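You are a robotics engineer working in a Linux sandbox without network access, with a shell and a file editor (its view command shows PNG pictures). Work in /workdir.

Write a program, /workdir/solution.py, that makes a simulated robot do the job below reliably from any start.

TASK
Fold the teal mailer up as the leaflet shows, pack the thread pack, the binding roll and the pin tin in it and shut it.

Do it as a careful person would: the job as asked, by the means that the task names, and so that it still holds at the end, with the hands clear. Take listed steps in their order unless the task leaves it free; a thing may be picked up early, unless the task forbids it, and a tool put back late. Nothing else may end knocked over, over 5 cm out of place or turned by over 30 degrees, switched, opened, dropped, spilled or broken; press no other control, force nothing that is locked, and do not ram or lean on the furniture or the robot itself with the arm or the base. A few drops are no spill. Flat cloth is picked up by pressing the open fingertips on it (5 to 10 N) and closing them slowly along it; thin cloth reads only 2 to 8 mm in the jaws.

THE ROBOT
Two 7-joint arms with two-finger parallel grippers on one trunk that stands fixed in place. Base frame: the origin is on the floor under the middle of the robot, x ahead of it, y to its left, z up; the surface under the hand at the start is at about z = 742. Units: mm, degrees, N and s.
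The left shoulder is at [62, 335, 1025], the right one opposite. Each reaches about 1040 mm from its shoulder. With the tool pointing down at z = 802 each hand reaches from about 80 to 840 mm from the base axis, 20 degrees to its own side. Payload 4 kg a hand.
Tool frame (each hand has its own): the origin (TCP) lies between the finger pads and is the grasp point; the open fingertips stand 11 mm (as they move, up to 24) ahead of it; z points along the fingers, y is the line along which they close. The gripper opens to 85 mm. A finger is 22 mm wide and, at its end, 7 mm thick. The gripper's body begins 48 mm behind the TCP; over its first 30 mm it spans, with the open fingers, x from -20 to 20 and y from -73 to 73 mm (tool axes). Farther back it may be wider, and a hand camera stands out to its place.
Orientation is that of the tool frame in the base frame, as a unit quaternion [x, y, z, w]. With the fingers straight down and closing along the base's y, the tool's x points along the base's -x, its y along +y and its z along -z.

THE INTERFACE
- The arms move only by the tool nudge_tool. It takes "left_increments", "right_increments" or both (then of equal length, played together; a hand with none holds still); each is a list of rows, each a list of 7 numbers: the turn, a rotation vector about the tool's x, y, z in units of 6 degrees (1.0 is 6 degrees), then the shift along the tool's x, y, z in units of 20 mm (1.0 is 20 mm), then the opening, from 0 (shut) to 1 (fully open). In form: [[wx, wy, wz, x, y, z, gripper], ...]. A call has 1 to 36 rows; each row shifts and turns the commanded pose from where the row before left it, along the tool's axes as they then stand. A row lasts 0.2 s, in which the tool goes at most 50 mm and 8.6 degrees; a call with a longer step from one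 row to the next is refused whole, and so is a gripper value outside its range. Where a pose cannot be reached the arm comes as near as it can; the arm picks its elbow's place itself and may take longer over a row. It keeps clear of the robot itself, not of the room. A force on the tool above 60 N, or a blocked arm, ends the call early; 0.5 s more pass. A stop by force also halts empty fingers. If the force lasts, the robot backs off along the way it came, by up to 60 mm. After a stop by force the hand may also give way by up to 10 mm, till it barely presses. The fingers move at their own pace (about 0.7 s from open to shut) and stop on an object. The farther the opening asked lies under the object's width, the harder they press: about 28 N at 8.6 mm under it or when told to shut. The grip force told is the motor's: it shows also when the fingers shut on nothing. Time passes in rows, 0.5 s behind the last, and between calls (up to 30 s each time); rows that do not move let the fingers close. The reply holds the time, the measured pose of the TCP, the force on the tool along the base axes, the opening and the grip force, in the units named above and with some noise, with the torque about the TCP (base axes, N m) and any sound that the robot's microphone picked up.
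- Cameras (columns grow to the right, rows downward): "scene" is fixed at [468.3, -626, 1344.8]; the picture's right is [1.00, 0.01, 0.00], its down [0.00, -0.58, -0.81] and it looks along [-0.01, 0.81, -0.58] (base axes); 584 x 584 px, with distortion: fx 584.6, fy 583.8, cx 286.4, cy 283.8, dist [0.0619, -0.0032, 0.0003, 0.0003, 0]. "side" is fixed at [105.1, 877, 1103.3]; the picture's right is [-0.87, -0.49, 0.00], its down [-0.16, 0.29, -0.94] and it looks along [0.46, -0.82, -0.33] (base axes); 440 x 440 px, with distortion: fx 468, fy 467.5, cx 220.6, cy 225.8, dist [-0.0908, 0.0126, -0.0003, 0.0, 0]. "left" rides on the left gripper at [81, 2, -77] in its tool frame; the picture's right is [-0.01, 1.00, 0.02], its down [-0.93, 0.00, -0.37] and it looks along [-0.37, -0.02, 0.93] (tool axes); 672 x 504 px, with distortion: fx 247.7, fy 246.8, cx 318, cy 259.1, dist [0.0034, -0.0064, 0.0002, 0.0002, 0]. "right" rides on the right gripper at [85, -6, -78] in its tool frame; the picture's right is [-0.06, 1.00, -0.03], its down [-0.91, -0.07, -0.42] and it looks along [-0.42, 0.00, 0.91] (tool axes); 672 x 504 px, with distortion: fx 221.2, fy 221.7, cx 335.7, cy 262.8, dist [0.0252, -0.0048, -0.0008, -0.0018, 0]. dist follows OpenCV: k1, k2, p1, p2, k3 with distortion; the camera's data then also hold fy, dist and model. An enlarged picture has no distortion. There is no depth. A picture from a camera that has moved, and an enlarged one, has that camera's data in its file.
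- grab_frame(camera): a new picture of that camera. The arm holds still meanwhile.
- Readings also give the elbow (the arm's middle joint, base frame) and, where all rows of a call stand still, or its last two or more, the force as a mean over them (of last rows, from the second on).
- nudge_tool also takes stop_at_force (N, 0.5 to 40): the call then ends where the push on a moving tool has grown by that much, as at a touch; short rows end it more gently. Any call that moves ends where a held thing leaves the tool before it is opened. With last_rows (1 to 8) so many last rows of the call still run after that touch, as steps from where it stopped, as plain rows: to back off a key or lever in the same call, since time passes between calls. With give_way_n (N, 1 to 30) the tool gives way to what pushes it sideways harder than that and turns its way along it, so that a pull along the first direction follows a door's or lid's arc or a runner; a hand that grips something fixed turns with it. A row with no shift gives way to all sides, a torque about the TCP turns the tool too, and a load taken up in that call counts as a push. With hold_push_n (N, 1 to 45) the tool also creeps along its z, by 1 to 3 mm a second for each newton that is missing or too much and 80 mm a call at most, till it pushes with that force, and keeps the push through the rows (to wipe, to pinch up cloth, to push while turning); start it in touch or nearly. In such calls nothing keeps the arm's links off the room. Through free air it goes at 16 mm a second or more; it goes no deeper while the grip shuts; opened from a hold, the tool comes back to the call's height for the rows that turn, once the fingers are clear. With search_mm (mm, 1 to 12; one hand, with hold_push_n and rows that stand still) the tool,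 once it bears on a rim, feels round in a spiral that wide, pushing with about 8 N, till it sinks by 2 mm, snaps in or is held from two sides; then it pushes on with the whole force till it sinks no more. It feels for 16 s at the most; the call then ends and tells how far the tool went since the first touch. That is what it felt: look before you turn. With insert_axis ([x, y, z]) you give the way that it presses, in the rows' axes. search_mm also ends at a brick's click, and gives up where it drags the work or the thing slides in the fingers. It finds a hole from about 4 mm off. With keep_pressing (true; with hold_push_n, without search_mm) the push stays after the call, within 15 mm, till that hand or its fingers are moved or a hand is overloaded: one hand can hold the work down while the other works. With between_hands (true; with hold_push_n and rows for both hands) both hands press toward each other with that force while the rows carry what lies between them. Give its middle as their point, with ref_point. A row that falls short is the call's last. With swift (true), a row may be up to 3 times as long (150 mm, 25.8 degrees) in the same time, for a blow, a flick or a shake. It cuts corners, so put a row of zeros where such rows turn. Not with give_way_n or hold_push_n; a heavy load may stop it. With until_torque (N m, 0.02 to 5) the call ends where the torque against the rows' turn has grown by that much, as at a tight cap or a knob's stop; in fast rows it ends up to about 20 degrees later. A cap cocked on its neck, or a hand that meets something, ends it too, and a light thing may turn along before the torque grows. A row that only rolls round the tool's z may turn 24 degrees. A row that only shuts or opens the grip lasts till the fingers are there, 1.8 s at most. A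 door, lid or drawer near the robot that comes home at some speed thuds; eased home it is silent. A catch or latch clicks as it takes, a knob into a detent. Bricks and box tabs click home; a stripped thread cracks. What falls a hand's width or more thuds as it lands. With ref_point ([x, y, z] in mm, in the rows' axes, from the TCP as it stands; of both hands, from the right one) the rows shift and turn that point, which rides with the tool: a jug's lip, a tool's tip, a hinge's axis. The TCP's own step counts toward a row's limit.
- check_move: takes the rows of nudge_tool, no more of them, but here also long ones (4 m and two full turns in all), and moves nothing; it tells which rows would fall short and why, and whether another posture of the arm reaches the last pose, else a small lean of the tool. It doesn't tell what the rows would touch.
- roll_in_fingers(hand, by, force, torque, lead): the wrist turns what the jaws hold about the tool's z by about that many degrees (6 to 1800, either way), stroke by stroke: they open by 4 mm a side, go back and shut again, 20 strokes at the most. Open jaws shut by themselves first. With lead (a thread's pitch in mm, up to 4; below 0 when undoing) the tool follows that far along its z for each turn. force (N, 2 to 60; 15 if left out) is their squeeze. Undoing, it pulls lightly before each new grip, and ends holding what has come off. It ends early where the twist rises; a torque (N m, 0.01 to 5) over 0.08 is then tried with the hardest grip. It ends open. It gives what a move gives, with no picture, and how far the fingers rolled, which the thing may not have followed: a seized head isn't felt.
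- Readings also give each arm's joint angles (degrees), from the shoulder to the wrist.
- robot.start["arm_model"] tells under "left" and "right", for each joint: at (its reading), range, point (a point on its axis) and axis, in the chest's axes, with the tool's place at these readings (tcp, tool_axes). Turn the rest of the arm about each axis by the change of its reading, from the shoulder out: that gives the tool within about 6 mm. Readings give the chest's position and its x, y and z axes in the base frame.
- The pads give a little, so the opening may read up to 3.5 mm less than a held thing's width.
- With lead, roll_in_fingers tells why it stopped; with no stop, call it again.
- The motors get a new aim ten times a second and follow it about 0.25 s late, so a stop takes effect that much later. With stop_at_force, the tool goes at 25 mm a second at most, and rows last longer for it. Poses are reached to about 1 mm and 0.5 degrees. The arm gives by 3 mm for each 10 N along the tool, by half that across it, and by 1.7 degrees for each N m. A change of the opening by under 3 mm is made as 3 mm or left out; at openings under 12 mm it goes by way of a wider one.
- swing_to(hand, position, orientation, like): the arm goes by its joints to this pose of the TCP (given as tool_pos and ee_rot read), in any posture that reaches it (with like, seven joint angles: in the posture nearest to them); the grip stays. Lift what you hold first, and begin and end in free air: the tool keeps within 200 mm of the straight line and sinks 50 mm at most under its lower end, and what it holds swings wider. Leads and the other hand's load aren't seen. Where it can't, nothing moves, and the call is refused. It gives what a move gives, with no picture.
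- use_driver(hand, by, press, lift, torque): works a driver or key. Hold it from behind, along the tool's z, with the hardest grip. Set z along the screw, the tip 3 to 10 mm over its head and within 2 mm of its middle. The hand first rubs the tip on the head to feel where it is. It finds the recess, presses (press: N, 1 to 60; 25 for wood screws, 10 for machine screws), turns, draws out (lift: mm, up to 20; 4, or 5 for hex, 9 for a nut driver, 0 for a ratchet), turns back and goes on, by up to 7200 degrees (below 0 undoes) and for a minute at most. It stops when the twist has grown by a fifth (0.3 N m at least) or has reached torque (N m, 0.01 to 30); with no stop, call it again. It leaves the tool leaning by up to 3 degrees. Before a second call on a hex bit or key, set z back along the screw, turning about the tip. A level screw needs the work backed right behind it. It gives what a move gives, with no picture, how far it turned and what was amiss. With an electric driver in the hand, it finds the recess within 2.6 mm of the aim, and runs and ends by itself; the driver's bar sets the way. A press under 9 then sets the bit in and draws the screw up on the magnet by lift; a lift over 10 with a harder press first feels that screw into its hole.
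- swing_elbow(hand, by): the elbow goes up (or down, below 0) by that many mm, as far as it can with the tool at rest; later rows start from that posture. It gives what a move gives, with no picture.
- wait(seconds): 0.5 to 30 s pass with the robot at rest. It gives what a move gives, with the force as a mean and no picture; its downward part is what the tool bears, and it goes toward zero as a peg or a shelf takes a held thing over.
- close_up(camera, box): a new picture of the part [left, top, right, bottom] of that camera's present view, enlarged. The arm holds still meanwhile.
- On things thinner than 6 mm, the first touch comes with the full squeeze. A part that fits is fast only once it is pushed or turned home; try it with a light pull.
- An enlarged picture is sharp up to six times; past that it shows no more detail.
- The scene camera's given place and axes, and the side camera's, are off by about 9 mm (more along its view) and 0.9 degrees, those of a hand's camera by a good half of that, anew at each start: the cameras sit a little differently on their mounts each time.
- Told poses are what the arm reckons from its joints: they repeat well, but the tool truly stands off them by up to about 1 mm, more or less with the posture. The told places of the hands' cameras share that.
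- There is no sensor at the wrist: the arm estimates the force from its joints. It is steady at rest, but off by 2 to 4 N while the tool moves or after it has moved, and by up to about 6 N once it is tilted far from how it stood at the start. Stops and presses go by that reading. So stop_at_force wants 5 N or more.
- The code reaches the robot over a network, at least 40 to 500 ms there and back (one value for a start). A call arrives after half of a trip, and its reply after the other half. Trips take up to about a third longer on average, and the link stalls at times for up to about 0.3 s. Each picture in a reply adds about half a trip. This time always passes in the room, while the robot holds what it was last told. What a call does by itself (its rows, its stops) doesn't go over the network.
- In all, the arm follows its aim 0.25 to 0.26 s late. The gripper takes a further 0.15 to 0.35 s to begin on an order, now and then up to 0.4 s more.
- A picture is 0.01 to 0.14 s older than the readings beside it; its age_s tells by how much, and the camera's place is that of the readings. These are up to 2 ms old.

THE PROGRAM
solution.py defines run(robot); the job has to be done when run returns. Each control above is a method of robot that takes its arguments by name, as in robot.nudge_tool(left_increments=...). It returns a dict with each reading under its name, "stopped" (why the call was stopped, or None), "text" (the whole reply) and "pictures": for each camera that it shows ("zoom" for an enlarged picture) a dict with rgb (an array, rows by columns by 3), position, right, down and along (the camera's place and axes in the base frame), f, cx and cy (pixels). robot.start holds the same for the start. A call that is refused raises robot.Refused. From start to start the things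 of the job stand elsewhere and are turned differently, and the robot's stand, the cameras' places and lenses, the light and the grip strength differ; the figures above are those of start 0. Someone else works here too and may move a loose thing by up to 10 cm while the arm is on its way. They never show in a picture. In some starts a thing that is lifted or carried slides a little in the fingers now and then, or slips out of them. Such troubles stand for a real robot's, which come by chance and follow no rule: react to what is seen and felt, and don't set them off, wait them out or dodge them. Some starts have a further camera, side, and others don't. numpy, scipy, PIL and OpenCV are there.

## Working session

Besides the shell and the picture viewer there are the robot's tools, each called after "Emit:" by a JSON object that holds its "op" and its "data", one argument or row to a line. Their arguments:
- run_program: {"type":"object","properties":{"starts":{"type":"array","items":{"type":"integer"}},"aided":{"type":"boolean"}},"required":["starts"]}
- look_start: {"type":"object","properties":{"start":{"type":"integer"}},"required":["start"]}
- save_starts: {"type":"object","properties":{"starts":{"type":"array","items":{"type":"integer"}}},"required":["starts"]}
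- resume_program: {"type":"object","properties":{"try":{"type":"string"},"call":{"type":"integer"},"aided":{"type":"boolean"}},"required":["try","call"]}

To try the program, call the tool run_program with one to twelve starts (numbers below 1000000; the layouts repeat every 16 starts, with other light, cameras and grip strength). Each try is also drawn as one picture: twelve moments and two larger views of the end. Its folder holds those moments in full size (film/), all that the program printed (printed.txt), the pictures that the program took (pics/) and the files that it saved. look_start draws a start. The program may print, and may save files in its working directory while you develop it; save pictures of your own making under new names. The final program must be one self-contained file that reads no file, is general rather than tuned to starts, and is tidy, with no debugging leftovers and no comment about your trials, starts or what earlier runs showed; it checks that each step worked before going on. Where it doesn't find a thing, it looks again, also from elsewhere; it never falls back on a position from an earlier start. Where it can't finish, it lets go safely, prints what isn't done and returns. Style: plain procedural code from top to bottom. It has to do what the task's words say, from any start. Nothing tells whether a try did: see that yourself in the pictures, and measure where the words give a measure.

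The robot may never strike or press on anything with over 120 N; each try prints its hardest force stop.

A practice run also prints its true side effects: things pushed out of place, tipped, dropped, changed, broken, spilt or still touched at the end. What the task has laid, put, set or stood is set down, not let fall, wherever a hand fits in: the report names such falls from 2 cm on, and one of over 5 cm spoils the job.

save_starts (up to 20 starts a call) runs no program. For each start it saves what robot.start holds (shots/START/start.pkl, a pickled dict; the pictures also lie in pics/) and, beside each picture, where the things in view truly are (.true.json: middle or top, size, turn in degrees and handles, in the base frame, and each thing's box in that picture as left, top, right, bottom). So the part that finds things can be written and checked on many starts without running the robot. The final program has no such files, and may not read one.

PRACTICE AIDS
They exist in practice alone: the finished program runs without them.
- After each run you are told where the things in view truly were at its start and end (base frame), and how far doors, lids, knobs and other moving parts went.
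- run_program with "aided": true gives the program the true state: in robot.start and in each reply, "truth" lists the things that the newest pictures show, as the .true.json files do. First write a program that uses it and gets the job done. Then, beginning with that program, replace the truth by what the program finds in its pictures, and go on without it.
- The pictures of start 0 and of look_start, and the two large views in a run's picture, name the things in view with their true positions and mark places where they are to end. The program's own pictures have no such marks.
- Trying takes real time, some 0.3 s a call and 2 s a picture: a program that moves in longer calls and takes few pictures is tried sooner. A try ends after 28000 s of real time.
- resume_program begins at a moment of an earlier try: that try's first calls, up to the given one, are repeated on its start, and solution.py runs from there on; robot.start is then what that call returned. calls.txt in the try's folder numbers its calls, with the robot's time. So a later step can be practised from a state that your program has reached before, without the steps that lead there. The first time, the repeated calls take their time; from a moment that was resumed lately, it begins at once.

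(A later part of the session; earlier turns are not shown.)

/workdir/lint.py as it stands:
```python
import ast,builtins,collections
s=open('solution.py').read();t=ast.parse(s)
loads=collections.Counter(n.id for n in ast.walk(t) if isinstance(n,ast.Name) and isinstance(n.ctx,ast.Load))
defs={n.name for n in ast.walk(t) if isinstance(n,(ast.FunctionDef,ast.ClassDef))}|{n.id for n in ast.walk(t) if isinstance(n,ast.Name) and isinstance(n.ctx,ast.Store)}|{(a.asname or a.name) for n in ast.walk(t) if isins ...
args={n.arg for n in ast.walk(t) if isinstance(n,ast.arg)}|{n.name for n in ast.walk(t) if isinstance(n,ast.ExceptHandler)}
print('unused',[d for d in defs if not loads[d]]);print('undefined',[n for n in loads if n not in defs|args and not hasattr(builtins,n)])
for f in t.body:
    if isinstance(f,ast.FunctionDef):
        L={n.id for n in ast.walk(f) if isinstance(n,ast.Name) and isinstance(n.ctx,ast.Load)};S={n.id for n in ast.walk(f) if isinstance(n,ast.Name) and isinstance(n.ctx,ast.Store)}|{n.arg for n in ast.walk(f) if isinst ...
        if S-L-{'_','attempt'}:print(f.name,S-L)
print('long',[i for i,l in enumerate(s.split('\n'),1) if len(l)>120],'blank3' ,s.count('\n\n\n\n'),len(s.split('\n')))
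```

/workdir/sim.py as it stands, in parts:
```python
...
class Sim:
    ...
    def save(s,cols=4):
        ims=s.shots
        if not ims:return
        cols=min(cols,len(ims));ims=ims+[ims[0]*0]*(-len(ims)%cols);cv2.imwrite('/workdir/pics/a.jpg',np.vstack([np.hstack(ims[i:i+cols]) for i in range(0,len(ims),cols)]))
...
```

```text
truly, at the start (base frame, mm): teal mailer middle [464.0, 245.0, 736.0], turned -113.0 degrees; thread pack middle [501.0, -150.0, 752.0], turned -41.0 degrees; teal mailer inside top [467.0, 243.0, 738.0], turned -113.0 degrees; binding roll middle [543.0, -82.0, 754.0], turned 30.0 degrees; pin tin middle [462.0, -234.0, 749.0], turned -32.0 degrees; teal mailer left outer wall middle [513.0, 363.0, 736.0], turned to -0.0 degrees (shut 90.0, open 0.0); teal mailer left back ear middle [591.0, 323.0, 736.0], turned to 0.0 degrees (shut 90.0, open 0.0); teal mailer left wall top middle [525.0, 393.0, 736.0], turned to 0.0 degrees (shut 90.0, open 0.0); teal mailer left inner wall middle [538.0, 423.0, 736.0], turned to 0.0 degrees (shut 90.0, open 0.0); teal mailer back wall middle [545.0, 211.0, 736.0], turned to -0.0 degrees (shut 90.0, open 0.0); teal mailer left front ear middle [430.0, 390.0, 736.0], turned to -0.0 degrees (shut 90.0, open 0.0); teal mailer left lid wing middle [668.0, 277.0, 736.0], turned to 0.0 degrees (shut 90.0, open 0.0); teal mailer front wall middle [382.0, 279.0, 736.0], turned to 0.0 degrees (shut 90.0, open 0.0); order tray middle [499.0, -159.0, 741.0], turned -22.0 degrees; teal mailer lid middle [626.0, 177.0, 736.0], turned to -0.0 degrees (shut 90.0, open 0.0); teal mailer right back ear middle [497.0, 100.0, 736.0], turned to 0.0 degrees (shut 90.0, open 0.0)
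truly, at the end (base frame, mm): teal mailer middle [424.0, 248.0, 736.0], turned -75.0 degrees; thread pack middle [414.0, 303.0, 751.0], turned 15.0 degrees; teal mailer inside top [428.0, 249.0, 738.0], turned -75.0 degrees; binding roll middle [416.0, 247.0, 753.0], turned 7.0 degrees; pin tin middle [440.0, 195.0, 748.0], turned 15.0 degrees; teal mailer left wall top middle [400.0, 340.0, 795.0], turned to 84.6 degrees (shut 90.0, open 0.0); teal mailer right wall top middle [448.0, 156.0, 796.0], turned to 81.2 degrees (shut 90.0, open 0.0); teal mailer right front ear middle [416.0, 148.0, 765.0], turned to 89.5 degrees (shut 90.0, open 0.0); teal mailer left back ear middle [431.0, 348.0, 764.0], turned to 89.5 degrees (shut 90.0, open 0.0); teal mailer left outer wall middle [399.0, 344.0, 766.0], turned to 89.6 degrees (shut 90.0, open 0.0); teal mailer left inner wall middle [401.0, 337.0, 767.0], turned to 94.7 degrees (shut 90.0, open 0.0); teal mailer left lid wing middle [402.0, 332.0, 771.0], turned to 92.6 degrees (shut 90.0, open 0.0); teal mailer right outer wall middle [449.0, 153.0, 766.0], turned to 89.6 degrees (shut 90.0, open 0.0); teal mailer right inner wall middle [447.0, 160.0, 767.0], turned to 98.1 degrees (shut 90.0, open 0.0); teal mailer right lid wing middle [446.0, 164.0, 771.0], turned to 89.0 degrees (shut 90.0, open 0.0); teal mailer left front ear middle [368.0, 332.0, 765.0], turned to 89.5 degrees (shut 90.0, open 0.0)
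truly, parts that move: teal mailer left outer wall turns from 90 (shut) to 0 (open) degrees: -0 at the start, -0 to 92.6 on the way, 89.6 at the end; teal mailer left back ear turns from 90 (shut) to 0 (open) degrees: 0 at the start, -7 to 162.9 on the way, 89.5 at the end; teal mailer left wall top turns from 90 (shut) to 0 (open) degrees: 0 at the start, 0 to 98.2 on the way, 84.6 at the end; teal mailer left inner wall turns from 90 (shut) to 0 (open) degrees: 0 at the start, 0 to 109.1 on the way, 94.7 at the end; teal mailer back wall turns from 90 (shut) to 0 (open) degrees: -0 at the start, -0 to 141.9 on the way, 90.8 at the end; teal mailer left front ear turns from 90 (shut) to 0 (open) degrees: -0 at the start, -1.2 to 169.4 on the way, 89.5 at the end; teal mailer left lid wing turns from 90 (shut) to 0 (open) degrees: 0 at the start, 0 to 172 on the way, 92.6 at the end; teal mailer front wall turns from 90 (shut) to 0 (open) degrees: 0 at the start, 0 to 140.6 on the way, 89.4 at the end
The mailer is folded, packed and shut.

start 3017: the program ran to its end; ended at 800 s after 408 calls; force stops 0; side effects: none; picture: runs/076_start3017/film.png
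truly, at the start (base frame, mm): teal mailer middle [437.0, 127.0, 735.0], turned -90.0 degrees; thread pack middle [554.0, -288.0, 750.0], turned -147.0 degrees; teal mailer inside top [441.0, 127.0, 737.0], turned -90.0 degrees; binding roll middle [571.0, -364.0, 752.0], turned -133.0 degrees; pin tin middle [522.0, -218.0, 748.0], turned -62.0 degrees; teal mailer back wall middle [526.0, 128.0, 735.0], turned to -0.0 degrees (shut 90.0, open 0.0); teal mailer lid middle [612.0, 128.0, 735.0], turned to -0.0 degrees (shut 90.0, open 0.0); teal mailer left back ear middle [524.0, 249.0, 735.0], turned to 0.0 degrees (shut 90.0, open 0.0); teal mailer right back ear middle [524.0, 7.0, 735.0], turned to 0.0 degrees (shut 90.0, open 0.0); teal mailer left lid wing middle [613.0, 237.0, 735.0], turned to 0.0 degrees (shut 90.0, open 0.0); teal mailer right lid wing middle [614.0, 19.0, 735.0], turned to 0.0 degrees (shut 90.0, open 0.0); teal mailer left outer wall middle [437.0, 255.0, 735.0], turned to -0.0 degrees (shut 90.0, open 0.0); teal mailer right outer wall middle [437.0, -1.0, 735.0], turned to -0.0 degrees (shut 90.0, open 0.0); teal mailer tuck flap middle [696.0, 128.0, 735.0], turned to -0.0 degrees (shut 90.0, open 0.0); teal mailer front wall middle [349.0, 127.0, 735.0], turned to 0.0 degrees (shut 90.0, open 0.0); teal mailer left wall top middle [436.0, 288.0, 735.0], turned to 0.0 degrees (shut 90.0, open 0.0)
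truly, at the end (base frame, mm): teal mailer middle [434.0, 220.0, 735.0], turned -77.0 degrees; thread pack middle [425.0, 271.0, 750.0], turned 14.0 degrees; teal mailer inside top [438.0, 221.0, 737.0], turned -77.0 degrees; binding roll middle [427.0, 212.0, 751.0], turned -126.0 degrees; pin tin middle [450.0, 167.0, 747.0], turned 13.0 degrees; teal mailer left wall top middle [412.0, 312.0, 795.0], turned to 84.4 degrees (shut 90.0, open 0.0); teal mailer right wall top middle [456.0, 127.0, 794.0], turned to 86.4 degrees (shut 90.0, open 0.0); teal mailer right front ear middle [423.0, 120.0, 764.0], turned to 89.5 degrees (shut 90.0, open 0.0); teal mailer left outer wall middle [411.0, 316.0, 765.0], turned to 89.6 degrees (shut 90.0, open 0.0); teal mailer left back ear middle [444.0, 320.0, 763.0], turned to 89.5 degrees (shut 90.0, open 0.0); teal mailer left lid wing middle [414.0, 305.0, 770.0], turned to 89.3 degrees (shut 90.0, open 0.0); teal mailer left inner wall middle [413.0, 309.0, 766.0], turned to 94.8 degrees (shut 90.0, open 0.0); teal mailer right outer wall middle [456.0, 124.0, 765.0], turned to 89.5 degrees (shut 90.0, open 0.0); teal mailer right inner wall middle [455.0, 131.0, 766.0], turned to 92.9 degrees (shut 90.0, open 0.0); teal mailer right lid wing middle [454.0, 136.0, 770.0], turned to 93.4 degrees (shut 90.0, open 0.0); teal mailer left front ear middle [380.0, 305.0, 764.0], turned to 89.5 degrees (shut 90.0, open 0.0)
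truly, parts that move: teal mailer back wall turns from 90 (shut) to 0 (open) degrees: -0 at the start, -0 to 141.7 on the way, 90.8 at the end; teal mailer lid turns from 90 (shut) to 0 (open) degrees: -0 at the start, -1.5 to 91.5 on the way, 91.5 at the end; teal mailer left back ear turns from 90 (shut) to 0 (open) degrees: 0 at the start, -6.8 to 167.3 on the way, 89.5 at the end; teal mailer right back ear turns from 90 (shut) to 0 (open) degrees: 0 at the start, -6.8 to 168.7 on the way, 89.5 at the end; teal mailer left lid wing turns from 90 (shut) to 0 (open) degrees: 0 at the start, 0 to 168.1 on the way, 89.3 at the end; teal mailer right lid wing turns from 90 (shut) to 0 (open) degrees: 0 at the start, -0.4 to 172 on the way, 93.4 at the end; teal mailer left outer wall turns from 90 (shut) to 0 (open) degrees: -0 at the start, -0 to 91.7 on the way, 89.6 at the end; teal mailer right outer wall turns from 90 (shut) to 0 (open) degrees: -0 at the start, -0 to 90.4 on the way, 89.5 at the end
The mailer is folded, packed and shut.

start 3020: the program ran to its end; ended at 845 s after 471 calls; force stops 0; side effects: none; picture: runs/076_start3020/film.png
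truly, at the start (base frame, mm): teal mailer middle [370.0, 194.0, 748.0], turned -83.0 degrees; thread pack middle [542.0, -142.0, 764.0], turned 8.0 degrees; teal mailer inside top [374.0, 194.0, 749.0], turned -83.0 degrees; binding roll middle [564.0, -206.0, 764.0], turned 162.0 degrees; pin tin middle [548.0, -74.0, 759.0], turned 48.0 degrees; order tray middle [557.0, -144.0, 752.0], turned -179.0 degrees; teal mailer back wall middle [458.0, 204.0, 748.0], turned to -0.0 degrees (shut 90.0, open 0.0); teal mailer right back ear middle [471.0, 84.0, 748.0], turned to 0.0 degrees (shut 90.0, open 0.0); teal mailer right inner wall middle [392.0, 2.0, 748.0], turned to 0.0 degrees (shut 90.0, open 0.0); teal mailer lid middle [544.0, 214.0, 748.0], turned to -0.0 degrees (shut 90.0, open 0.0); teal mailer right outer wall middle [385.0, 67.0, 748.0], turned to -0.0 degrees (shut 90.0, open 0.0); teal mailer left back ear middle [443.0, 324.0, 748.0], turned to 0.0 degrees (shut 90.0, open 0.0); teal mailer front wall middle [282.0, 184.0, 748.0], turned to 0.0 degrees (shut 90.0, open 0.0); teal mailer left outer wall middle [355.0, 321.0, 748.0], turned to -0.0 degrees (shut 90.0, open 0.0); teal mailer right wall top middle [388.0, 34.0, 748.0], turned to 0.0 degrees (shut 90.0, open 0.0); teal mailer right lid wing middle [558.0, 106.0, 748.0], turned to 0.0 degrees (shut 90.0, open 0.0)
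truly, at the end (base frame, mm): teal mailer middle [435.0, 221.0, 748.0], turned -77.0 degrees; thread pack middle [427.0, 276.0, 763.0], turned 13.0 degrees; teal mailer inside top [438.0, 222.0, 749.0], turned -77.0 degrees; binding roll middle [427.0, 223.0, 764.0], turned 139.0 degrees; pin tin middle [452.0, 170.0, 759.0], turned -168.0 degrees; teal mailer left wall top middle [414.0, 314.0, 808.0], turned to 80.4 degrees (shut 90.0, open 0.0); teal mailer right wall top middle [455.0, 128.0, 807.0], turned to 81.2 degrees (shut 90.0, open 0.0); teal mailer right front ear middle [423.0, 121.0, 776.0], turned to 89.5 degrees (shut 90.0, open 0.0); teal mailer left outer wall middle [413.0, 317.0, 778.0], turned to 89.6 degrees (shut 90.0, open 0.0); teal mailer left back ear middle [445.0, 321.0, 776.0], turned to 89.5 degrees (shut 90.0, open 0.0); teal mailer left inner wall middle [415.0, 310.0, 779.0], turned to 98.8 degrees (shut 90.0, open 0.0); teal mailer right outer wall middle [456.0, 125.0, 778.0], turned to 89.6 degrees (shut 90.0, open 0.0); teal mailer left lid wing middle [416.0, 305.0, 783.0], turned to 92.8 degrees (shut 90.0, open 0.0); teal mailer right inner wall middle [455.0, 132.0, 779.0], turned to 98.1 degrees (shut 90.0, open 0.0); teal mailer right lid wing middle [454.0, 136.0, 783.0], turned to 89.0 degrees (shut 90.0, open 0.0); teal mailer left front ear middle [381.0, 306.0, 776.0], turned to 89.5 degrees (shut 90.0, open 0.0)
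truly, parts that move: teal mailer back wall turns from 90 (shut) to 0 (open) degrees: -0 at the start, -0.1 to 142.2 on the way, 90.8 at the end; teal mailer right back ear turns from 90 (shut) to 0 (open) degrees: 0 at the start, -8.2 to 169.1 on the way, 89.5 at the end; teal mailer right inner wall turns from 90 (shut) to 0 (open) degrees: 0 at the start, 0 to 109.2 on the way, 98.1 at the end; teal mailer lid turns from 90 (shut) to 0 (open) degrees: -0 at the start, -2.5 to 91.5 on the way, 91.5 at the end; teal mailer right outer wall turns from 90 (shut) to 0 (open) degrees: -0 at the start, -0 to 90.4 on the way, 89.6 at the end; teal mailer left back ear turns from 90 (shut) to 0 (open) degrees: 0 at the start, -8.2 to 170 on the way, 89.5 at the end; teal mailer front wall turns from 90 (shut) to 0 (open) degrees: 0 at the start, 0 to 141.2 on the way, 89.3 at the end; teal mailer left outer wall turns from 90 (shut) to 0 (open) degrees: -0 at the start, -0 to 92.6 on the way, 89.6 at the end
Trying again: the binding roll is not in the jaws
The mailer is folded, packed and shut.

start 3021: the program ran to its end; ended at 733 s after 401 calls; force stops 0; side effects: none; picture: runs/076_start3021/film.png
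truly, at the start (base frame, mm): teal mailer middle [420.0, 277.0, 751.0], turned -85.0 degrees; thread pack middle [429.0, -182.0, 768.0], turned 173.0 degrees; teal mailer inside top [424.0, 277.0, 752.0], turned -85.0 degrees; binding roll middle [412.0, -84.0, 769.0], turned 24.0 degrees; pin tin middle [415.0, -257.0, 764.0], turned -63.0 degrees; teal mailer back wall middle [509.0, 285.0, 751.0], turned to -0.0 degrees (shut 90.0, open 0.0); order tray middle [419.0, -176.0, 756.0], turned 4.0 degrees; teal mailer right back ear middle [519.0, 164.0, 751.0], turned to 0.0 degrees (shut 90.0, open 0.0); teal mailer right outer wall middle [432.0, 149.0, 751.0], turned to -0.0 degrees (shut 90.0, open 0.0); teal mailer lid middle [595.0, 293.0, 751.0], turned to -0.0 degrees (shut 90.0, open 0.0); teal mailer right lid wing middle [606.0, 185.0, 751.0], turned to 0.0 degrees (shut 90.0, open 0.0); teal mailer right wall top middle [435.0, 117.0, 751.0], turned to 0.0 degrees (shut 90.0, open 0.0); teal mailer front wall middle [332.0, 268.0, 751.0], turned to 0.0 degrees (shut 90.0, open 0.0); teal mailer left back ear middle [496.0, 406.0, 751.0], turned to 0.0 degrees (shut 90.0, open 0.0); teal mailer right inner wall middle [439.0, 84.0, 751.0], turned to 0.0 degrees (shut 90.0, open 0.0); teal mailer right front ear middle [345.0, 148.0, 751.0], turned to -0.0 degrees (shut 90.0, open 0.0)
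truly, at the end (base frame, mm): teal mailer middle [432.0, 223.0, 751.0], turned -80.0 degrees; thread pack middle [429.0, 275.0, 767.0], turned -170.0 degrees; teal mailer inside top [436.0, 224.0, 752.0], turned -80.0 degrees; binding roll middle [426.0, 219.0, 768.0], turned -13.0 degrees; pin tin middle [447.0, 169.0, 763.0], turned 8.0 degrees; teal mailer left wall top middle [416.0, 317.0, 811.0], turned to 80.9 degrees (shut 90.0, open 0.0); teal mailer right wall top middle [449.0, 129.0, 810.0], turned to 84.0 degrees (shut 90.0, open 0.0); teal mailer right front ear middle [416.0, 123.0, 780.0], turned to 89.5 degrees (shut 90.0, open 0.0); teal mailer left outer wall middle [415.0, 320.0, 781.0], turned to 89.6 degrees (shut 90.0, open 0.0); teal mailer right outer wall middle [449.0, 126.0, 781.0], turned to 89.6 degrees (shut 90.0, open 0.0); teal mailer left back ear middle [448.0, 322.0, 779.0], turned to 89.5 degrees (shut 90.0, open 0.0); teal mailer left inner wall middle [416.0, 313.0, 782.0], turned to 98.3 degrees (shut 90.0, open 0.0); teal mailer left lid wing middle [417.0, 309.0, 786.0], turned to 89.0 degrees (shut 90.0, open 0.0); teal mailer right lid wing middle [448.0, 137.0, 786.0], turned to 89.0 degrees (shut 90.0, open 0.0); teal mailer right inner wall middle [448.0, 133.0, 782.0], turned to 95.3 degrees (shut 90.0, open 0.0); teal mailer left front ear middle [383.0, 311.0, 780.0], turned to 89.5 degrees (shut 90.0, open 0.0)
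truly, parts that move: teal mailer back wall turns from 90 (shut) to 0 (open) degrees: -0 at the start, -0 to 141.3 on the way, 90.8 at the end; teal mailer right back ear turns from 90 (shut) to 0 (open) degrees: 0 at the start, -6.3 to 166.5 on the way, 89.5 at the end; teal mailer right outer wall turns from 90 (shut) to 0 (open) degrees: -0 at the start, -0 to 90.4 on the way, 89.6 at the end; teal mailer lid turns from 90 (shut) to 0 (open) degrees: -0 at the start, -3.2 to 91.5 on the way, 91.5 at the end; teal mailer right lid wing turns from 90 (shut) to 0 (open) degrees: 0 at the start, -0.1 to 165.6 on the way, 89 at the end; teal mailer right wall top turns from 90 (shut) to 0 (open) degrees: 0 at the start, -0.2 to 98.4 on the way, 84 at the end; teal mailer front wall turns from 90 (shut) to 0 (open) degrees: 0 at the start, 0 to 140.8 on the way, 89.3 at the end; teal mailer left back ear turns from 90 (shut) to 0 (open) degrees: 0 at the start, -6.3 to 163.6 on the way, 89.5 at the end
The mailer is folded, packed and shut.
```

```bash
cd /workdir && cmp solution.py sol_076.py && echo same && python3 lint.py; wc solution.py; ls runs | tail -15; ls runs/076_start3014
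```

```text
same
unused ['_', 'run']
undefined []
long [] blank3 0 1498
 1497  8773 68301 solution.py
073_start2012
074_start2012
075_start2012
076_start3008
076_start3009
076_start3010
076_start3011
076_start3012
076_start3013
076_start3014
076_start3015
076_start3016
076_start3017
076_start3020
076_start3021
calls.txt
film
film.png
pics
printed.txt
solution.py
```

View /workdir/runs/076_start3013/film.png

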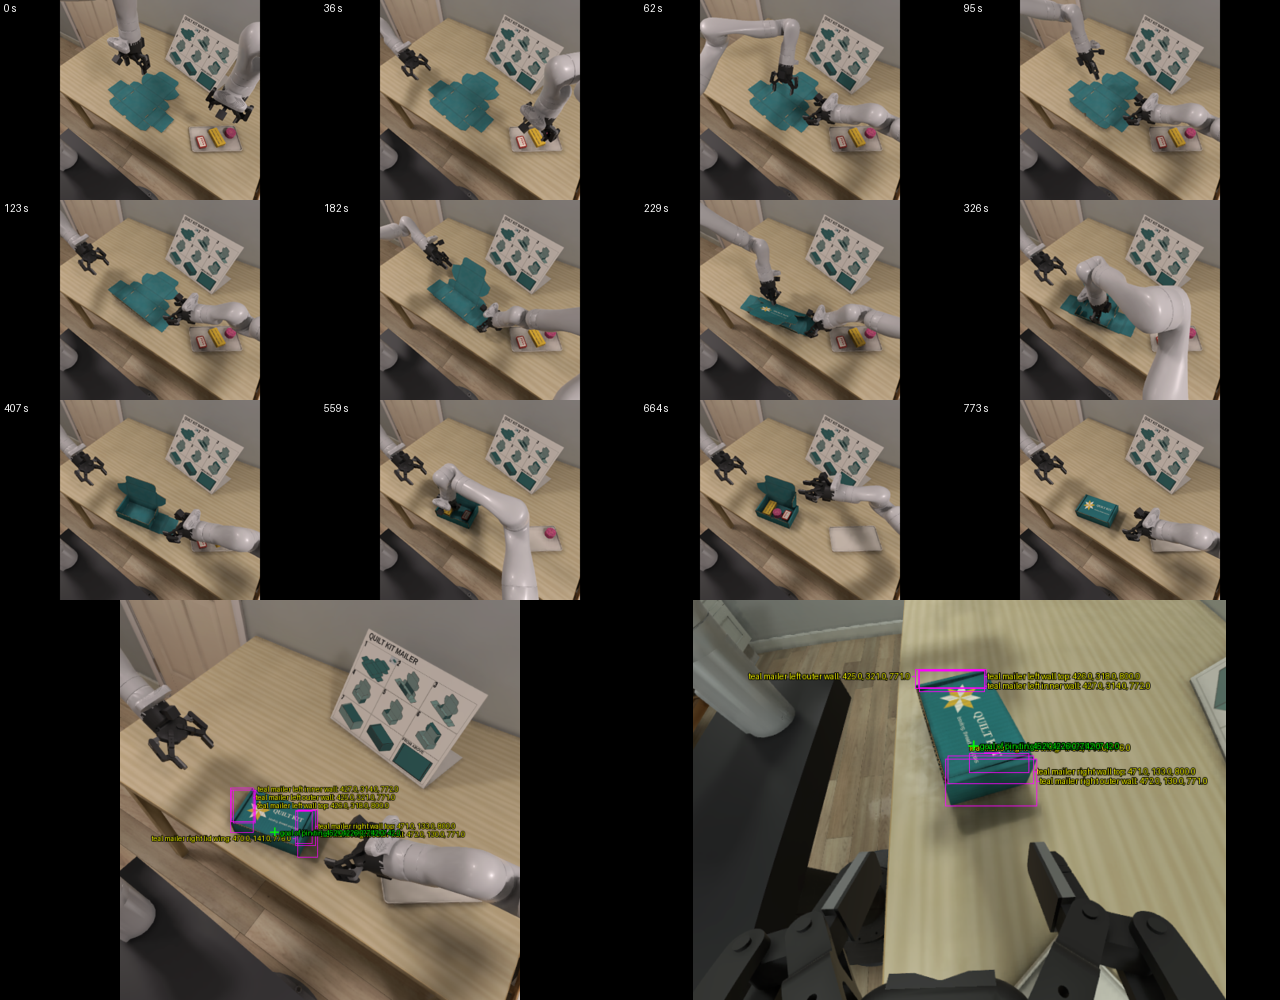

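Emit:
{"op": "run_program", "data": {
  "starts": [3018,3019,3022,3023]
}}

```text
start 3018: the program ran to its end; ended at 829 s after 426 calls; force stops 0; side effects: none; picture: runs/077_start3018/film.png
truly, at the start (base frame, mm): teal mailer middle [413.0, 226.0, 743.0], turned -99.0 degrees; thread pack middle [560.0, -183.0, 759.0], turned 26.0 degrees; teal mailer inside top [417.0, 225.0, 744.0], turned -99.0 degrees; binding roll middle [567.0, -251.0, 759.0], turned -147.0 degrees; pin tin middle [572.0, -58.0, 756.0], turned 1.0 degrees; teal mailer back wall middle [501.0, 212.0, 743.0], turned to -0.0 degrees (shut 90.0, open 0.0); teal mailer lid middle [587.0, 198.0, 743.0], turned to -0.0 degrees (shut 90.0, open 0.0); teal mailer right back ear middle [481.0, 93.0, 743.0], turned to 0.0 degrees (shut 90.0, open 0.0); teal mailer left back ear middle [519.0, 332.0, 743.0], turned to 0.0 degrees (shut 90.0, open 0.0); teal mailer right lid wing middle [571.0, 91.0, 743.0], turned to 0.0 degrees (shut 90.0, open 0.0); teal mailer left lid wing middle [605.0, 306.0, 743.0], turned to 0.0 degrees (shut 90.0, open 0.0); teal mailer right outer wall middle [393.0, 100.0, 743.0], turned to -0.0 degrees (shut 90.0, open 0.0); teal mailer left outer wall middle [434.0, 353.0, 743.0], turned to -0.0 degrees (shut 90.0, open 0.0); teal mailer tuck flap middle [669.0, 185.0, 743.0], turned to -0.0 degrees (shut 90.0, open 0.0); teal mailer front wall middle [326.0, 240.0, 743.0], turned to 0.0 degrees (shut 90.0, open 0.0); teal mailer right wall top middle [388.0, 67.0, 743.0], turned to 0.0 degrees (shut 90.0, open 0.0)
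truly, at the end (base frame, mm): teal mailer middle [410.0, 261.0, 743.0], turned -77.0 degrees; thread pack middle [401.0, 316.0, 758.0], turned 12.0 degrees; teal mailer inside top [414.0, 262.0, 744.0], turned -77.0 degrees; binding roll middle [401.0, 260.0, 759.0], turned -154.0 degrees; pin tin middle [426.0, 208.0, 755.0], turned 12.0 degrees; teal mailer left wall top middle [389.0, 354.0, 802.0], turned to 80.3 degrees (shut 90.0, open 0.0); teal mailer right wall top middle [431.0, 168.0, 802.0], turned to 83.7 degrees (shut 90.0, open 0.0); teal mailer right front ear middle [398.0, 161.0, 771.0], turned to 89.5 degrees (shut 90.0, open 0.0); teal mailer left back ear middle [421.0, 361.0, 770.0], turned to 89.5 degrees (shut 90.0, open 0.0); teal mailer left outer wall middle [389.0, 358.0, 772.0], turned to 89.6 degrees (shut 90.0, open 0.0); teal mailer right outer wall middle [431.0, 165.0, 772.0], turned to 89.6 degrees (shut 90.0, open 0.0); teal mailer left inner wall middle [390.0, 351.0, 774.0], turned to 98.9 degrees (shut 90.0, open 0.0); teal mailer left lid wing middle [391.0, 347.0, 778.0], turned to 89.7 degrees (shut 90.0, open 0.0); teal mailer right inner wall middle [430.0, 172.0, 773.0], turned to 95.5 degrees (shut 90.0, open 0.0); teal mailer right lid wing middle [429.0, 177.0, 778.0], turned to 91.9 degrees (shut 90.0, open 0.0); teal mailer left front ear middle [357.0, 347.0, 771.0], turned to 89.5 degrees (shut 90.0, open 0.0)
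truly, parts that move: teal mailer back wall turns from 90 (shut) to 0 (open) degrees: -0 at the start, -0.2 to 141.2 on the way, 90.9 at the end; teal mailer lid turns from 90 (shut) to 0 (open) degrees: -0 at the start, -1.7 to 91.4 on the way, 91.4 at the end; teal mailer right back ear turns from 90 (shut) to 0 (open) degrees: 0 at the start, -6.4 to 169.4 on the way, 89.5 at the end; teal mailer left back ear turns from 90 (shut) to 0 (open) degrees: 0 at the start, -6.4 to 167.3 on the way, 89.5 at the end; teal mailer right lid wing turns from 90 (shut) to 0 (open) degrees: 0 at the start, -0.5 to 165.6 on the way, 91.9 at the end; teal mailer left lid wing turns from 90 (shut) to 0 (open) degrees: 0 at the start, 0 to 164.3 on the way, 89.7 at the end; teal mailer right outer wall turns from 90 (shut) to 0 (open) degrees: -0 at the start, -0 to 90.4 on the way, 89.6 at the end; teal mailer left outer wall turns from 90 (shut) to 0 (open) degrees: -0 at the start, -0 to 91.8 on the way, 89.6 at the end
The mailer is folded, packed and shut.

start 3019: the program ran to its end; ended at 816 s after 384 calls; force stops 0; side effects: none; picture: runs/077_start3019/film.png
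truly, at the start (base frame, mm): teal mailer middle [362.0, 111.0, 751.0], turned -100.0 degrees; thread pack middle [530.0, -220.0, 769.0], turned 132.0 degrees; teal mailer inside top [366.0, 110.0, 753.0], turned -100.0 degrees; binding roll middle [467.0, -155.0, 770.0], turned 57.0 degrees; pin tin middle [583.0, -300.0, 764.0], turned -160.0 degrees; order tray middle [530.0, -220.0, 756.0], turned 38.0 degrees; teal mailer back wall middle [450.0, 96.0, 751.0], turned to -0.0 degrees (shut 90.0, open 0.0); teal mailer lid middle [535.0, 81.0, 751.0], turned to -0.0 degrees (shut 90.0, open 0.0); teal mailer right back ear middle [428.0, -23.0, 751.0], turned to 0.0 degrees (shut 90.0, open 0.0); teal mailer right lid wing middle [518.0, -26.0, 751.0], turned to 0.0 degrees (shut 90.0, open 0.0); teal mailer left back ear middle [469.0, 215.0, 751.0], turned to 0.0 degrees (shut 90.0, open 0.0); teal mailer right outer wall middle [340.0, -15.0, 751.0], turned to -0.0 degrees (shut 90.0, open 0.0); teal mailer left lid wing middle [555.0, 188.0, 751.0], turned to 0.0 degrees (shut 90.0, open 0.0); teal mailer tuck flap middle [617.0, 67.0, 751.0], turned to -0.0 degrees (shut 90.0, open 0.0); teal mailer left outer wall middle [384.0, 237.0, 751.0], turned to -0.0 degrees (shut 90.0, open 0.0); teal mailer right wall top middle [335.0, -48.0, 751.0], turned to 0.0 degrees (shut 90.0, open 0.0)
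truly, at the end (base frame, mm): teal mailer middle [442.0, 216.0, 751.0], turned -81.0 degrees; thread pack middle [440.0, 270.0, 768.0], turned -171.0 degrees; teal mailer inside top [446.0, 217.0, 753.0], turned -81.0 degrees; binding roll middle [434.0, 215.0, 769.0], turned 31.0 degrees; pin tin middle [453.0, 163.0, 763.0], turned 8.0 degrees; teal mailer left wall top middle [428.0, 311.0, 811.0], turned to 84.3 degrees (shut 90.0, open 0.0); teal mailer right wall top middle [456.0, 122.0, 811.0], turned to 82.6 degrees (shut 90.0, open 0.0); teal mailer left outer wall middle [427.0, 314.0, 781.0], turned to 89.6 degrees (shut 90.0, open 0.0); teal mailer right front ear middle [423.0, 117.0, 780.0], turned to 89.5 degrees (shut 90.0, open 0.0); teal mailer left back ear middle [460.0, 315.0, 779.0], turned to 89.5 degrees (shut 90.0, open 0.0); teal mailer right outer wall middle [457.0, 119.0, 781.0], turned to 89.6 degrees (shut 90.0, open 0.0); teal mailer left lid wing middle [429.0, 303.0, 786.0], turned to 89.0 degrees (shut 90.0, open 0.0); teal mailer left inner wall middle [428.0, 307.0, 782.0], turned to 95.0 degrees (shut 90.0, open 0.0); teal mailer right inner wall middle [456.0, 126.0, 782.0], turned to 96.7 degrees (shut 90.0, open 0.0); teal mailer right lid wing middle [455.0, 130.0, 786.0], turned to 89.0 degrees (shut 90.0, open 0.0); teal mailer left front ear middle [395.0, 305.0, 780.0], turned to 89.5 degrees (shut 90.0, open 0.0)
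truly, parts that move: teal mailer back wall turns from 90 (shut) to 0 (open) degrees: -0 at the start, -0 to 98.4 on the way, 90.9 at the end; teal mailer lid turns from 90 (shut) to 0 (open) degrees: -0 at the start, -2.4 to 91.5 on the way, 91.5 at the end; teal mailer right back ear turns from 90 (shut) to 0 (open) degrees: 0 at the start, -0.3 to 167.9 on the way, 89.5 at the end; teal mailer right lid wing turns from 90 (shut) to 0 (open) degrees: 0 at the start, -0.5 to 165 on the way, 89 at the end; teal mailer left back ear turns from 90 (shut) to 0 (open) degrees: 0 at the start, 0 to 170 on the way, 89.5 at the end; teal mailer right outer wall turns from 90 (shut) to 0 (open) degrees: -0 at the start, -0 to 90.4 on the way, 89.6 at the end; teal mailer left lid wing turns from 90 (shut) to 0 (open) degrees: 0 at the start, 0 to 164.6 on the way, 89 at the end; teal mailer tuck flap turns from 90 (shut) to 0 (open) degrees: -0 at the start, -0 to 111.2 on the way, 88.1 at the end
The mailer is folded, packed and shut.

start 3022: the program ran to its end; ended at 769 s after 412 calls; force stops 0; side effects: none; picture: runs/077_start3022/film.png
truly, at the start (base frame, mm): teal mailer middle [429.0, 46.0, 751.0], turned -58.0 degrees; thread pack middle [541.0, -284.0, 766.0], turned -114.0 degrees; teal mailer inside top [432.0, 48.0, 752.0], turned -58.0 degrees; binding roll middle [474.0, -287.0, 769.0], turned 25.0 degrees; pin tin middle [629.0, -303.0, 763.0], turned -27.0 degrees; teal mailer back wall middle [504.0, 93.0, 751.0], turned to -0.0 degrees (shut 90.0, open 0.0); teal mailer lid middle [578.0, 139.0, 751.0], turned to -0.0 degrees (shut 90.0, open 0.0); teal mailer right back ear middle [567.0, -11.0, 751.0], turned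 to 0.0 degrees (shut 90.0, open 0.0); teal mailer right lid wing middle [636.0, 47.0, 751.0], turned to 0.0 degrees (shut 90.0, open 0.0); order tray middle [549.0, -275.0, 755.0], turned 83.0 degrees; teal mailer left lid wing middle [521.0, 232.0, 751.0], turned to 0.0 degrees (shut 90.0, open 0.0); teal mailer left back ear middle [439.0, 195.0, 751.0], turned to 0.0 degrees (shut 90.0, open 0.0); teal mailer tuck flap middle [648.0, 183.0, 751.0], turned to -0.0 degrees (shut 90.0, open 0.0); teal mailer right outer wall middle [496.0, -63.0, 751.0], turned to -0.0 degrees (shut 90.0, open 0.0); teal mailer left outer wall middle [361.0, 155.0, 751.0], turned to -0.0 degrees (shut 90.0, open 0.0); teal mailer right wall top middle [514.0, -91.0, 751.0], turned to 0.0 degrees (shut 90.0, open 0.0)
truly, at the end (base frame, mm): teal mailer middle [438.0, 216.0, 751.0], turned -78.0 degrees; thread pack middle [431.0, 272.0, 766.0], turned 12.0 degrees; teal mailer inside top [442.0, 217.0, 752.0], turned -78.0 degrees; binding roll middle [430.0, 216.0, 768.0], turned 20.0 degrees; pin tin middle [453.0, 163.0, 762.0], turned 12.0 degrees; teal mailer left wall top middle [417.0, 309.0, 810.0], turned to 82.9 degrees (shut 90.0, open 0.0); teal mailer right wall top middle [458.0, 123.0, 810.0], turned to 89.7 degrees (shut 90.0, open 0.0); teal mailer right front ear middle [426.0, 116.0, 779.0], turned to 89.5 degrees (shut 90.0, open 0.0); teal mailer left outer wall middle [417.0, 312.0, 781.0], turned to 89.6 degrees (shut 90.0, open 0.0); teal mailer left back ear middle [449.0, 316.0, 779.0], turned to 89.5 degrees (shut 90.0, open 0.0); teal mailer left inner wall middle [418.0, 306.0, 782.0], turned to 96.3 degrees (shut 90.0, open 0.0); teal mailer right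 outer wall middle [459.0, 120.0, 781.0], turned to 89.5 degrees (shut 90.0, open 0.0); teal mailer left lid wing middle [420.0, 300.0, 786.0], turned to 93.0 degrees (shut 90.0, open 0.0); teal mailer right inner wall middle [457.0, 127.0, 781.0], turned to 89.6 degrees (shut 90.0, open 0.0); teal mailer right lid wing middle [457.0, 132.0, 786.0], turned to 91.6 degrees (shut 90.0, open 0.0); teal mailer left front ear middle [385.0, 302.0, 779.0], turned to 89.5 degrees (shut 90.0, open 0.0)
truly, parts that move: teal mailer back wall turns from 90 (shut) to 0 (open) degrees: -0 at the start, -0 to 141.9 on the way, 90.8 at the end; teal mailer lid turns from 90 (shut) to 0 (open) degrees: -0 at the start, -1.6 to 91.5 on the way, 91.5 at the end; teal mailer right back ear turns from 90 (shut) to 0 (open) degrees: 0 at the start, -7.1 to 168.6 on the way, 89.5 at the end; teal mailer right lid wing turns from 90 (shut) to 0 (open) degrees: 0 at the start, -0.7 to 171 on the way, 91.6 at the end; teal mailer left lid wing turns from 90 (shut) to 0 (open) degrees: 0 at the start, 0 to 172 on the way, 93 at the end; teal mailer left back ear turns from 90 (shut) to 0 (open) degrees: 0 at the start, -7.1 to 169.6 on the way, 89.5 at the end; teal mailer tuck flap turns from 90 (shut) to 0 (open) degrees: -0 at the start, -1.1 to 113.8 on the way, 88 at the end; teal mailer right outer wall turns from 90 (shut) to 0 (open) degrees: -0 at the start, -0 to 90.4 on the way, 89.5 at the end
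The mailer is folded, packed and shut.

start 3023: the program ran to its end; ended at 764 s after 422 calls; force stops 0; side effects: none; picture: runs/077_start3023/film.png
truly, at the start (base frame, mm): teal mailer middle [457.0, 170.0, 744.0], turned -66.0 degrees; thread pack middle [405.0, -175.0, 761.0], turned -93.0 degrees; teal mailer inside top [460.0, 172.0, 746.0], turned -66.0 degrees; binding roll middle [396.0, -93.0, 762.0], turned 36.0 degrees; pin tin middle [373.0, -267.0, 756.0], turned 144.0 degrees; teal mailer back wall middle [538.0, 207.0, 744.0], turned to -0.0 degrees (shut 90.0, open 0.0); order tray middle [392.0, -186.0, 748.0], turned 3.0 degrees; teal mailer left back ear middle [486.0, 317.0, 744.0], turned to 0.0 degrees (shut 90.0, open 0.0); teal mailer left outer wall middle [404.0, 287.0, 744.0], turned to -0.0 degrees (shut 90.0, open 0.0); teal mailer lid middle [617.0, 243.0, 744.0], turned to -0.0 degrees (shut 90.0, open 0.0); teal mailer left wall top middle [391.0, 317.0, 744.0], turned to 0.0 degrees (shut 90.0, open 0.0); teal mailer left lid wing middle [573.0, 342.0, 744.0], turned to 0.0 degrees (shut 90.0, open 0.0); teal mailer front wall middle [376.0, 134.0, 744.0], turned to 0.0 degrees (shut 90.0, open 0.0); teal mailer right back ear middle [586.0, 96.0, 744.0], turned to 0.0 degrees (shut 90.0, open 0.0); teal mailer right outer wall middle [510.0, 54.0, 744.0], turned to -0.0 degrees (shut 90.0, open 0.0); teal mailer left front ear middle [328.0, 245.0, 744.0], turned to -0.0 degrees (shut 90.0, open 0.0)
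truly, at the end (base frame, mm): teal mailer middle [450.0, 224.0, 744.0], turned -78.0 degrees; thread pack middle [447.0, 278.0, 760.0], turned 11.0 degrees; teal mailer inside top [454.0, 225.0, 746.0], turned -78.0 degrees; binding roll middle [443.0, 222.0, 761.0], turned 2.0 degrees; pin tin middle [464.0, 171.0, 755.0], turned -169.0 degrees; teal mailer left wall top middle [431.0, 317.0, 804.0], turned to 84.4 degrees (shut 90.0, open 0.0); teal mailer right wall top middle [469.0, 131.0, 803.0], turned to 89.2 degrees (shut 90.0, open 0.0); teal mailer right front ear middle [437.0, 124.0, 773.0], turned to 89.5 degrees (shut 90.0, open 0.0); teal mailer left outer wall middle [430.0, 321.0, 774.0], turned to 89.6 degrees (shut 90.0, open 0.0); teal mailer left back ear middle [463.0, 324.0, 772.0], turned to 89.5 degrees (shut 90.0, open 0.0); teal mailer right outer wall middle [470.0, 127.0, 774.0], turned to 89.5 degrees (shut 90.0, open 0.0); teal mailer left inner wall middle [432.0, 314.0, 775.0], turned to 94.9 degrees (shut 90.0, open 0.0); teal mailer left lid wing middle [433.0, 309.0, 779.0], turned to 92.2 degrees (shut 90.0, open 0.0); teal mailer right lid wing middle [468.0, 138.0, 779.0], turned to 89.0 degrees (shut 90.0, open 0.0); teal mailer right inner wall middle [468.0, 134.0, 774.0], turned to 90.1 degrees (shut 90.0, open 0.0); teal mailer left front ear middle [399.0, 311.0, 773.0], turned to 89.5 degrees (shut 90.0, open 0.0)
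truly, parts that move: teal mailer back wall turns from 90 (shut) to 0 (open) degrees: -0 at the start, -0 to 141.9 on the way, 90.8 at the end; teal mailer left back ear turns from 90 (shut) to 0 (open) degrees: 0 at the start, -7 to 168.2 on the way, 89.5 at the end; teal mailer left outer wall turns from 90 (shut) to 0 (open) degrees: -0 at the start, -0 to 91.6 on the way, 89.6 at the end; teal mailer lid turns from 90 (shut) to 0 (open) degrees: -0 at the start, -2.1 to 91.5 on the way, 91.5 at the end; teal mailer left wall top turns from 90 (shut) to 0 (open) degrees: 0 at the start, 0 to 90 on the way, 84.4 at the end; teal mailer left lid wing turns from 90 (shut) to 0 (open) degrees: 0 at the start, 0 to 169.6 on the way, 92.2 at the end; teal mailer front wall turns from 90 (shut) to 0 (open) degrees: 0 at the start, 0 to 141.7 on the way, 89.4 at the end; teal mailer right back ear turns from 90 (shut) to 0 (open) degrees: 0 at the start, -7 to 169.8 on the way, 89.5 at the end
The mailer is folded, packed and shut.
```

```bash
cd /workdir && for d in runs/076_* runs/077_*; do echo "== $d: $(cat $d/printed.txt | tr '\n' '|')"; cmp -s $d/solution.py solution.py || echo "  DIFFERENT solution"; done; ls runs/077_start3018/film
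python3 - <<'E'
import glob
from PIL import Image, ImageDraw
ds=sorted(glob.glob('runs/076_*')+glob.glob('runs/077_*'))
W,H=400,300
im=Image.new('RGB',(4*W,4*H))
for i,d in enumerate(ds):
    f=Image.open(d+'/film.png').convert('RGB')
    c=f.crop((780,600,1140,870)).resize((W,H),Image.LANCZOS)
    ImageDraw.Draw(c).text((4,4),d[-4:],fill=(255,0,0))
    im.paste(c,((i%4)*W,(i//4)*H))
im.save('ends_final16.png')
E
grep -n "open(\|pickle\|truth\|imwrite\|\.save(" solution.py; grep -n "#" solution.py | head -40
```

```text
== runs/076_start3008: Trying again: the inner wall does not close up|The mailer is folded, packed and shut.|
== runs/076_start3009: The mailer is folded, packed and shut.|
== runs/076_start3010: The mailer is folded, packed and shut.|
== runs/076_start3011: The mailer is folded, packed and shut.|
== runs/076_start3012: The mailer is folded, packed and shut.|
== runs/076_start3013: The mailer is folded, packed and shut.|
== runs/076_start3014: The mailer is folded, packed and shut.|
== runs/076_start3015: The mailer is folded, packed and shut.|
== runs/076_start3016: The mailer is folded, packed and shut.|
== runs/076_start3017: The mailer is folded, packed and shut.|
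== runs/076_start3020: Trying again: the binding roll is not in the jaws|The mailer is folded, packed and shut.|
== runs/076_start3021: The mailer is folded, packed and shut.|
== runs/077_start3018: The mailer is folded, packed and shut.|
== runs/077_start3019: The mailer is folded, packed and shut.|
== runs/077_start3022: The mailer is folded, packed and shut.|
== runs/077_start3023: The mailer is folded, packed and shut.|
00_0s.png
01_27s.png
02_70s.png
03_97s.png
04_144s.png
05_185s.png
06_265s.png
07_331s.png
08_460s.png
09_570s.png
10_754s.png
11_829s.png
24:REACH = 710  # from the shoulder to the wrist
25:WRIST = 310  # from the wrist to the TCP
28:BEST_PLACE = (430, 220)  # where both arms reach the mailer best
29:HALF = 1.35  # half the thickness of the board
30:EAR_IN = 80  # how far an ear has to stay folded for the side wall to roll over it
32:TEAL = 0.15  # how much a pixel of the mailer lacks red at least
33:TRIM_LEEWAY = (1, 1, 1, 0.1, 0.1, 0.1)  # how readily a fit shifts and turns a hand's camera
34:COARSE = 3  # silhouettes are compared at every third pixel
36:job = SimpleNamespace()  # the robot, its last readings and the poses it was last told
37:box = SimpleNamespace()  # the mailer as last seen: origin, yaw and the angle of each crease
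76:# ---------------------------------------------------------------- moving the hands
187:            hands = HANDS if reply['stopped'] else hands  # a stop also slackens the hand that holds the work
191:            # Card that springs out from between the pads ends a call, but does no harm.
276:# ---------------------------------------------------------------- what the things look like
336:# Per thing: its hues, its usual size and the radius of its corners, the side of the box
337:# that it goes to, and how far the hand that holds it leans.
354:# ---------------------------------------------------------------- pictures
421:# ---------------------------------------------------------------- finding the mailer
610:    box.rolled |= {hand for hand in sides if state[STATE.index(hand + ' outer')] > 78}  # else it would spring back
684:# ---------------------------------------------------------------- finding the things
699:                shade = max(shade, 0)  # the tin gleams pink at times, but its white label tells it from the roll
761:# ---------------------------------------------------------------- holding the mailer
767:    inward = -Z - 0.45 * along[2] * along * vec(1, 1, 0)  # the arm gives most along the tool
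817:# ---------------------------------------------------------------- front and back wall
836:        set_elbow('left', ELBOW_HEIGHT['left'] - 30)  # it rises on the way
966:        y = BEST_PLACE[1]  # no flap needs room beside the tray any more
994:# ---------------------------------------------------------------- ears and side walls
1041:    if box.fold[hand + ' top'] + box.fold[hand + ' inner'] > 45:  # it has been rolled before and has sprung open
1104:    for z in (16, 19, 22):  # jaws that stall on the slanting inner wall pinch again, a little higher
1120:    if box.fold['right outer'] < 25 and not is_folded(ears_of('right'), EAR_IN):  # squaring the walls can open them
1147:# ---------------------------------------------------------------- packing
1194:    if name in job.packed:  # the hand has to clear the lid and the nearer side wall
1268:    turn = attitude('right', -THINGS[name].lean, 10 * side, spin)  # tilted so that the knuckles clear the wall
1287:# ---------------------------------------------------------------- wings, tuck flap and lid
1364:    set_elbow('right', ELBOW_HEIGHT['right'] + 90)  # it sinks as the flap is rolled
1384:    # The lid sinks as far as the push on the flap takes it anyway, so that the fingertip does not slip.
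1403:# ---------------------------------------------------------------- the job
```

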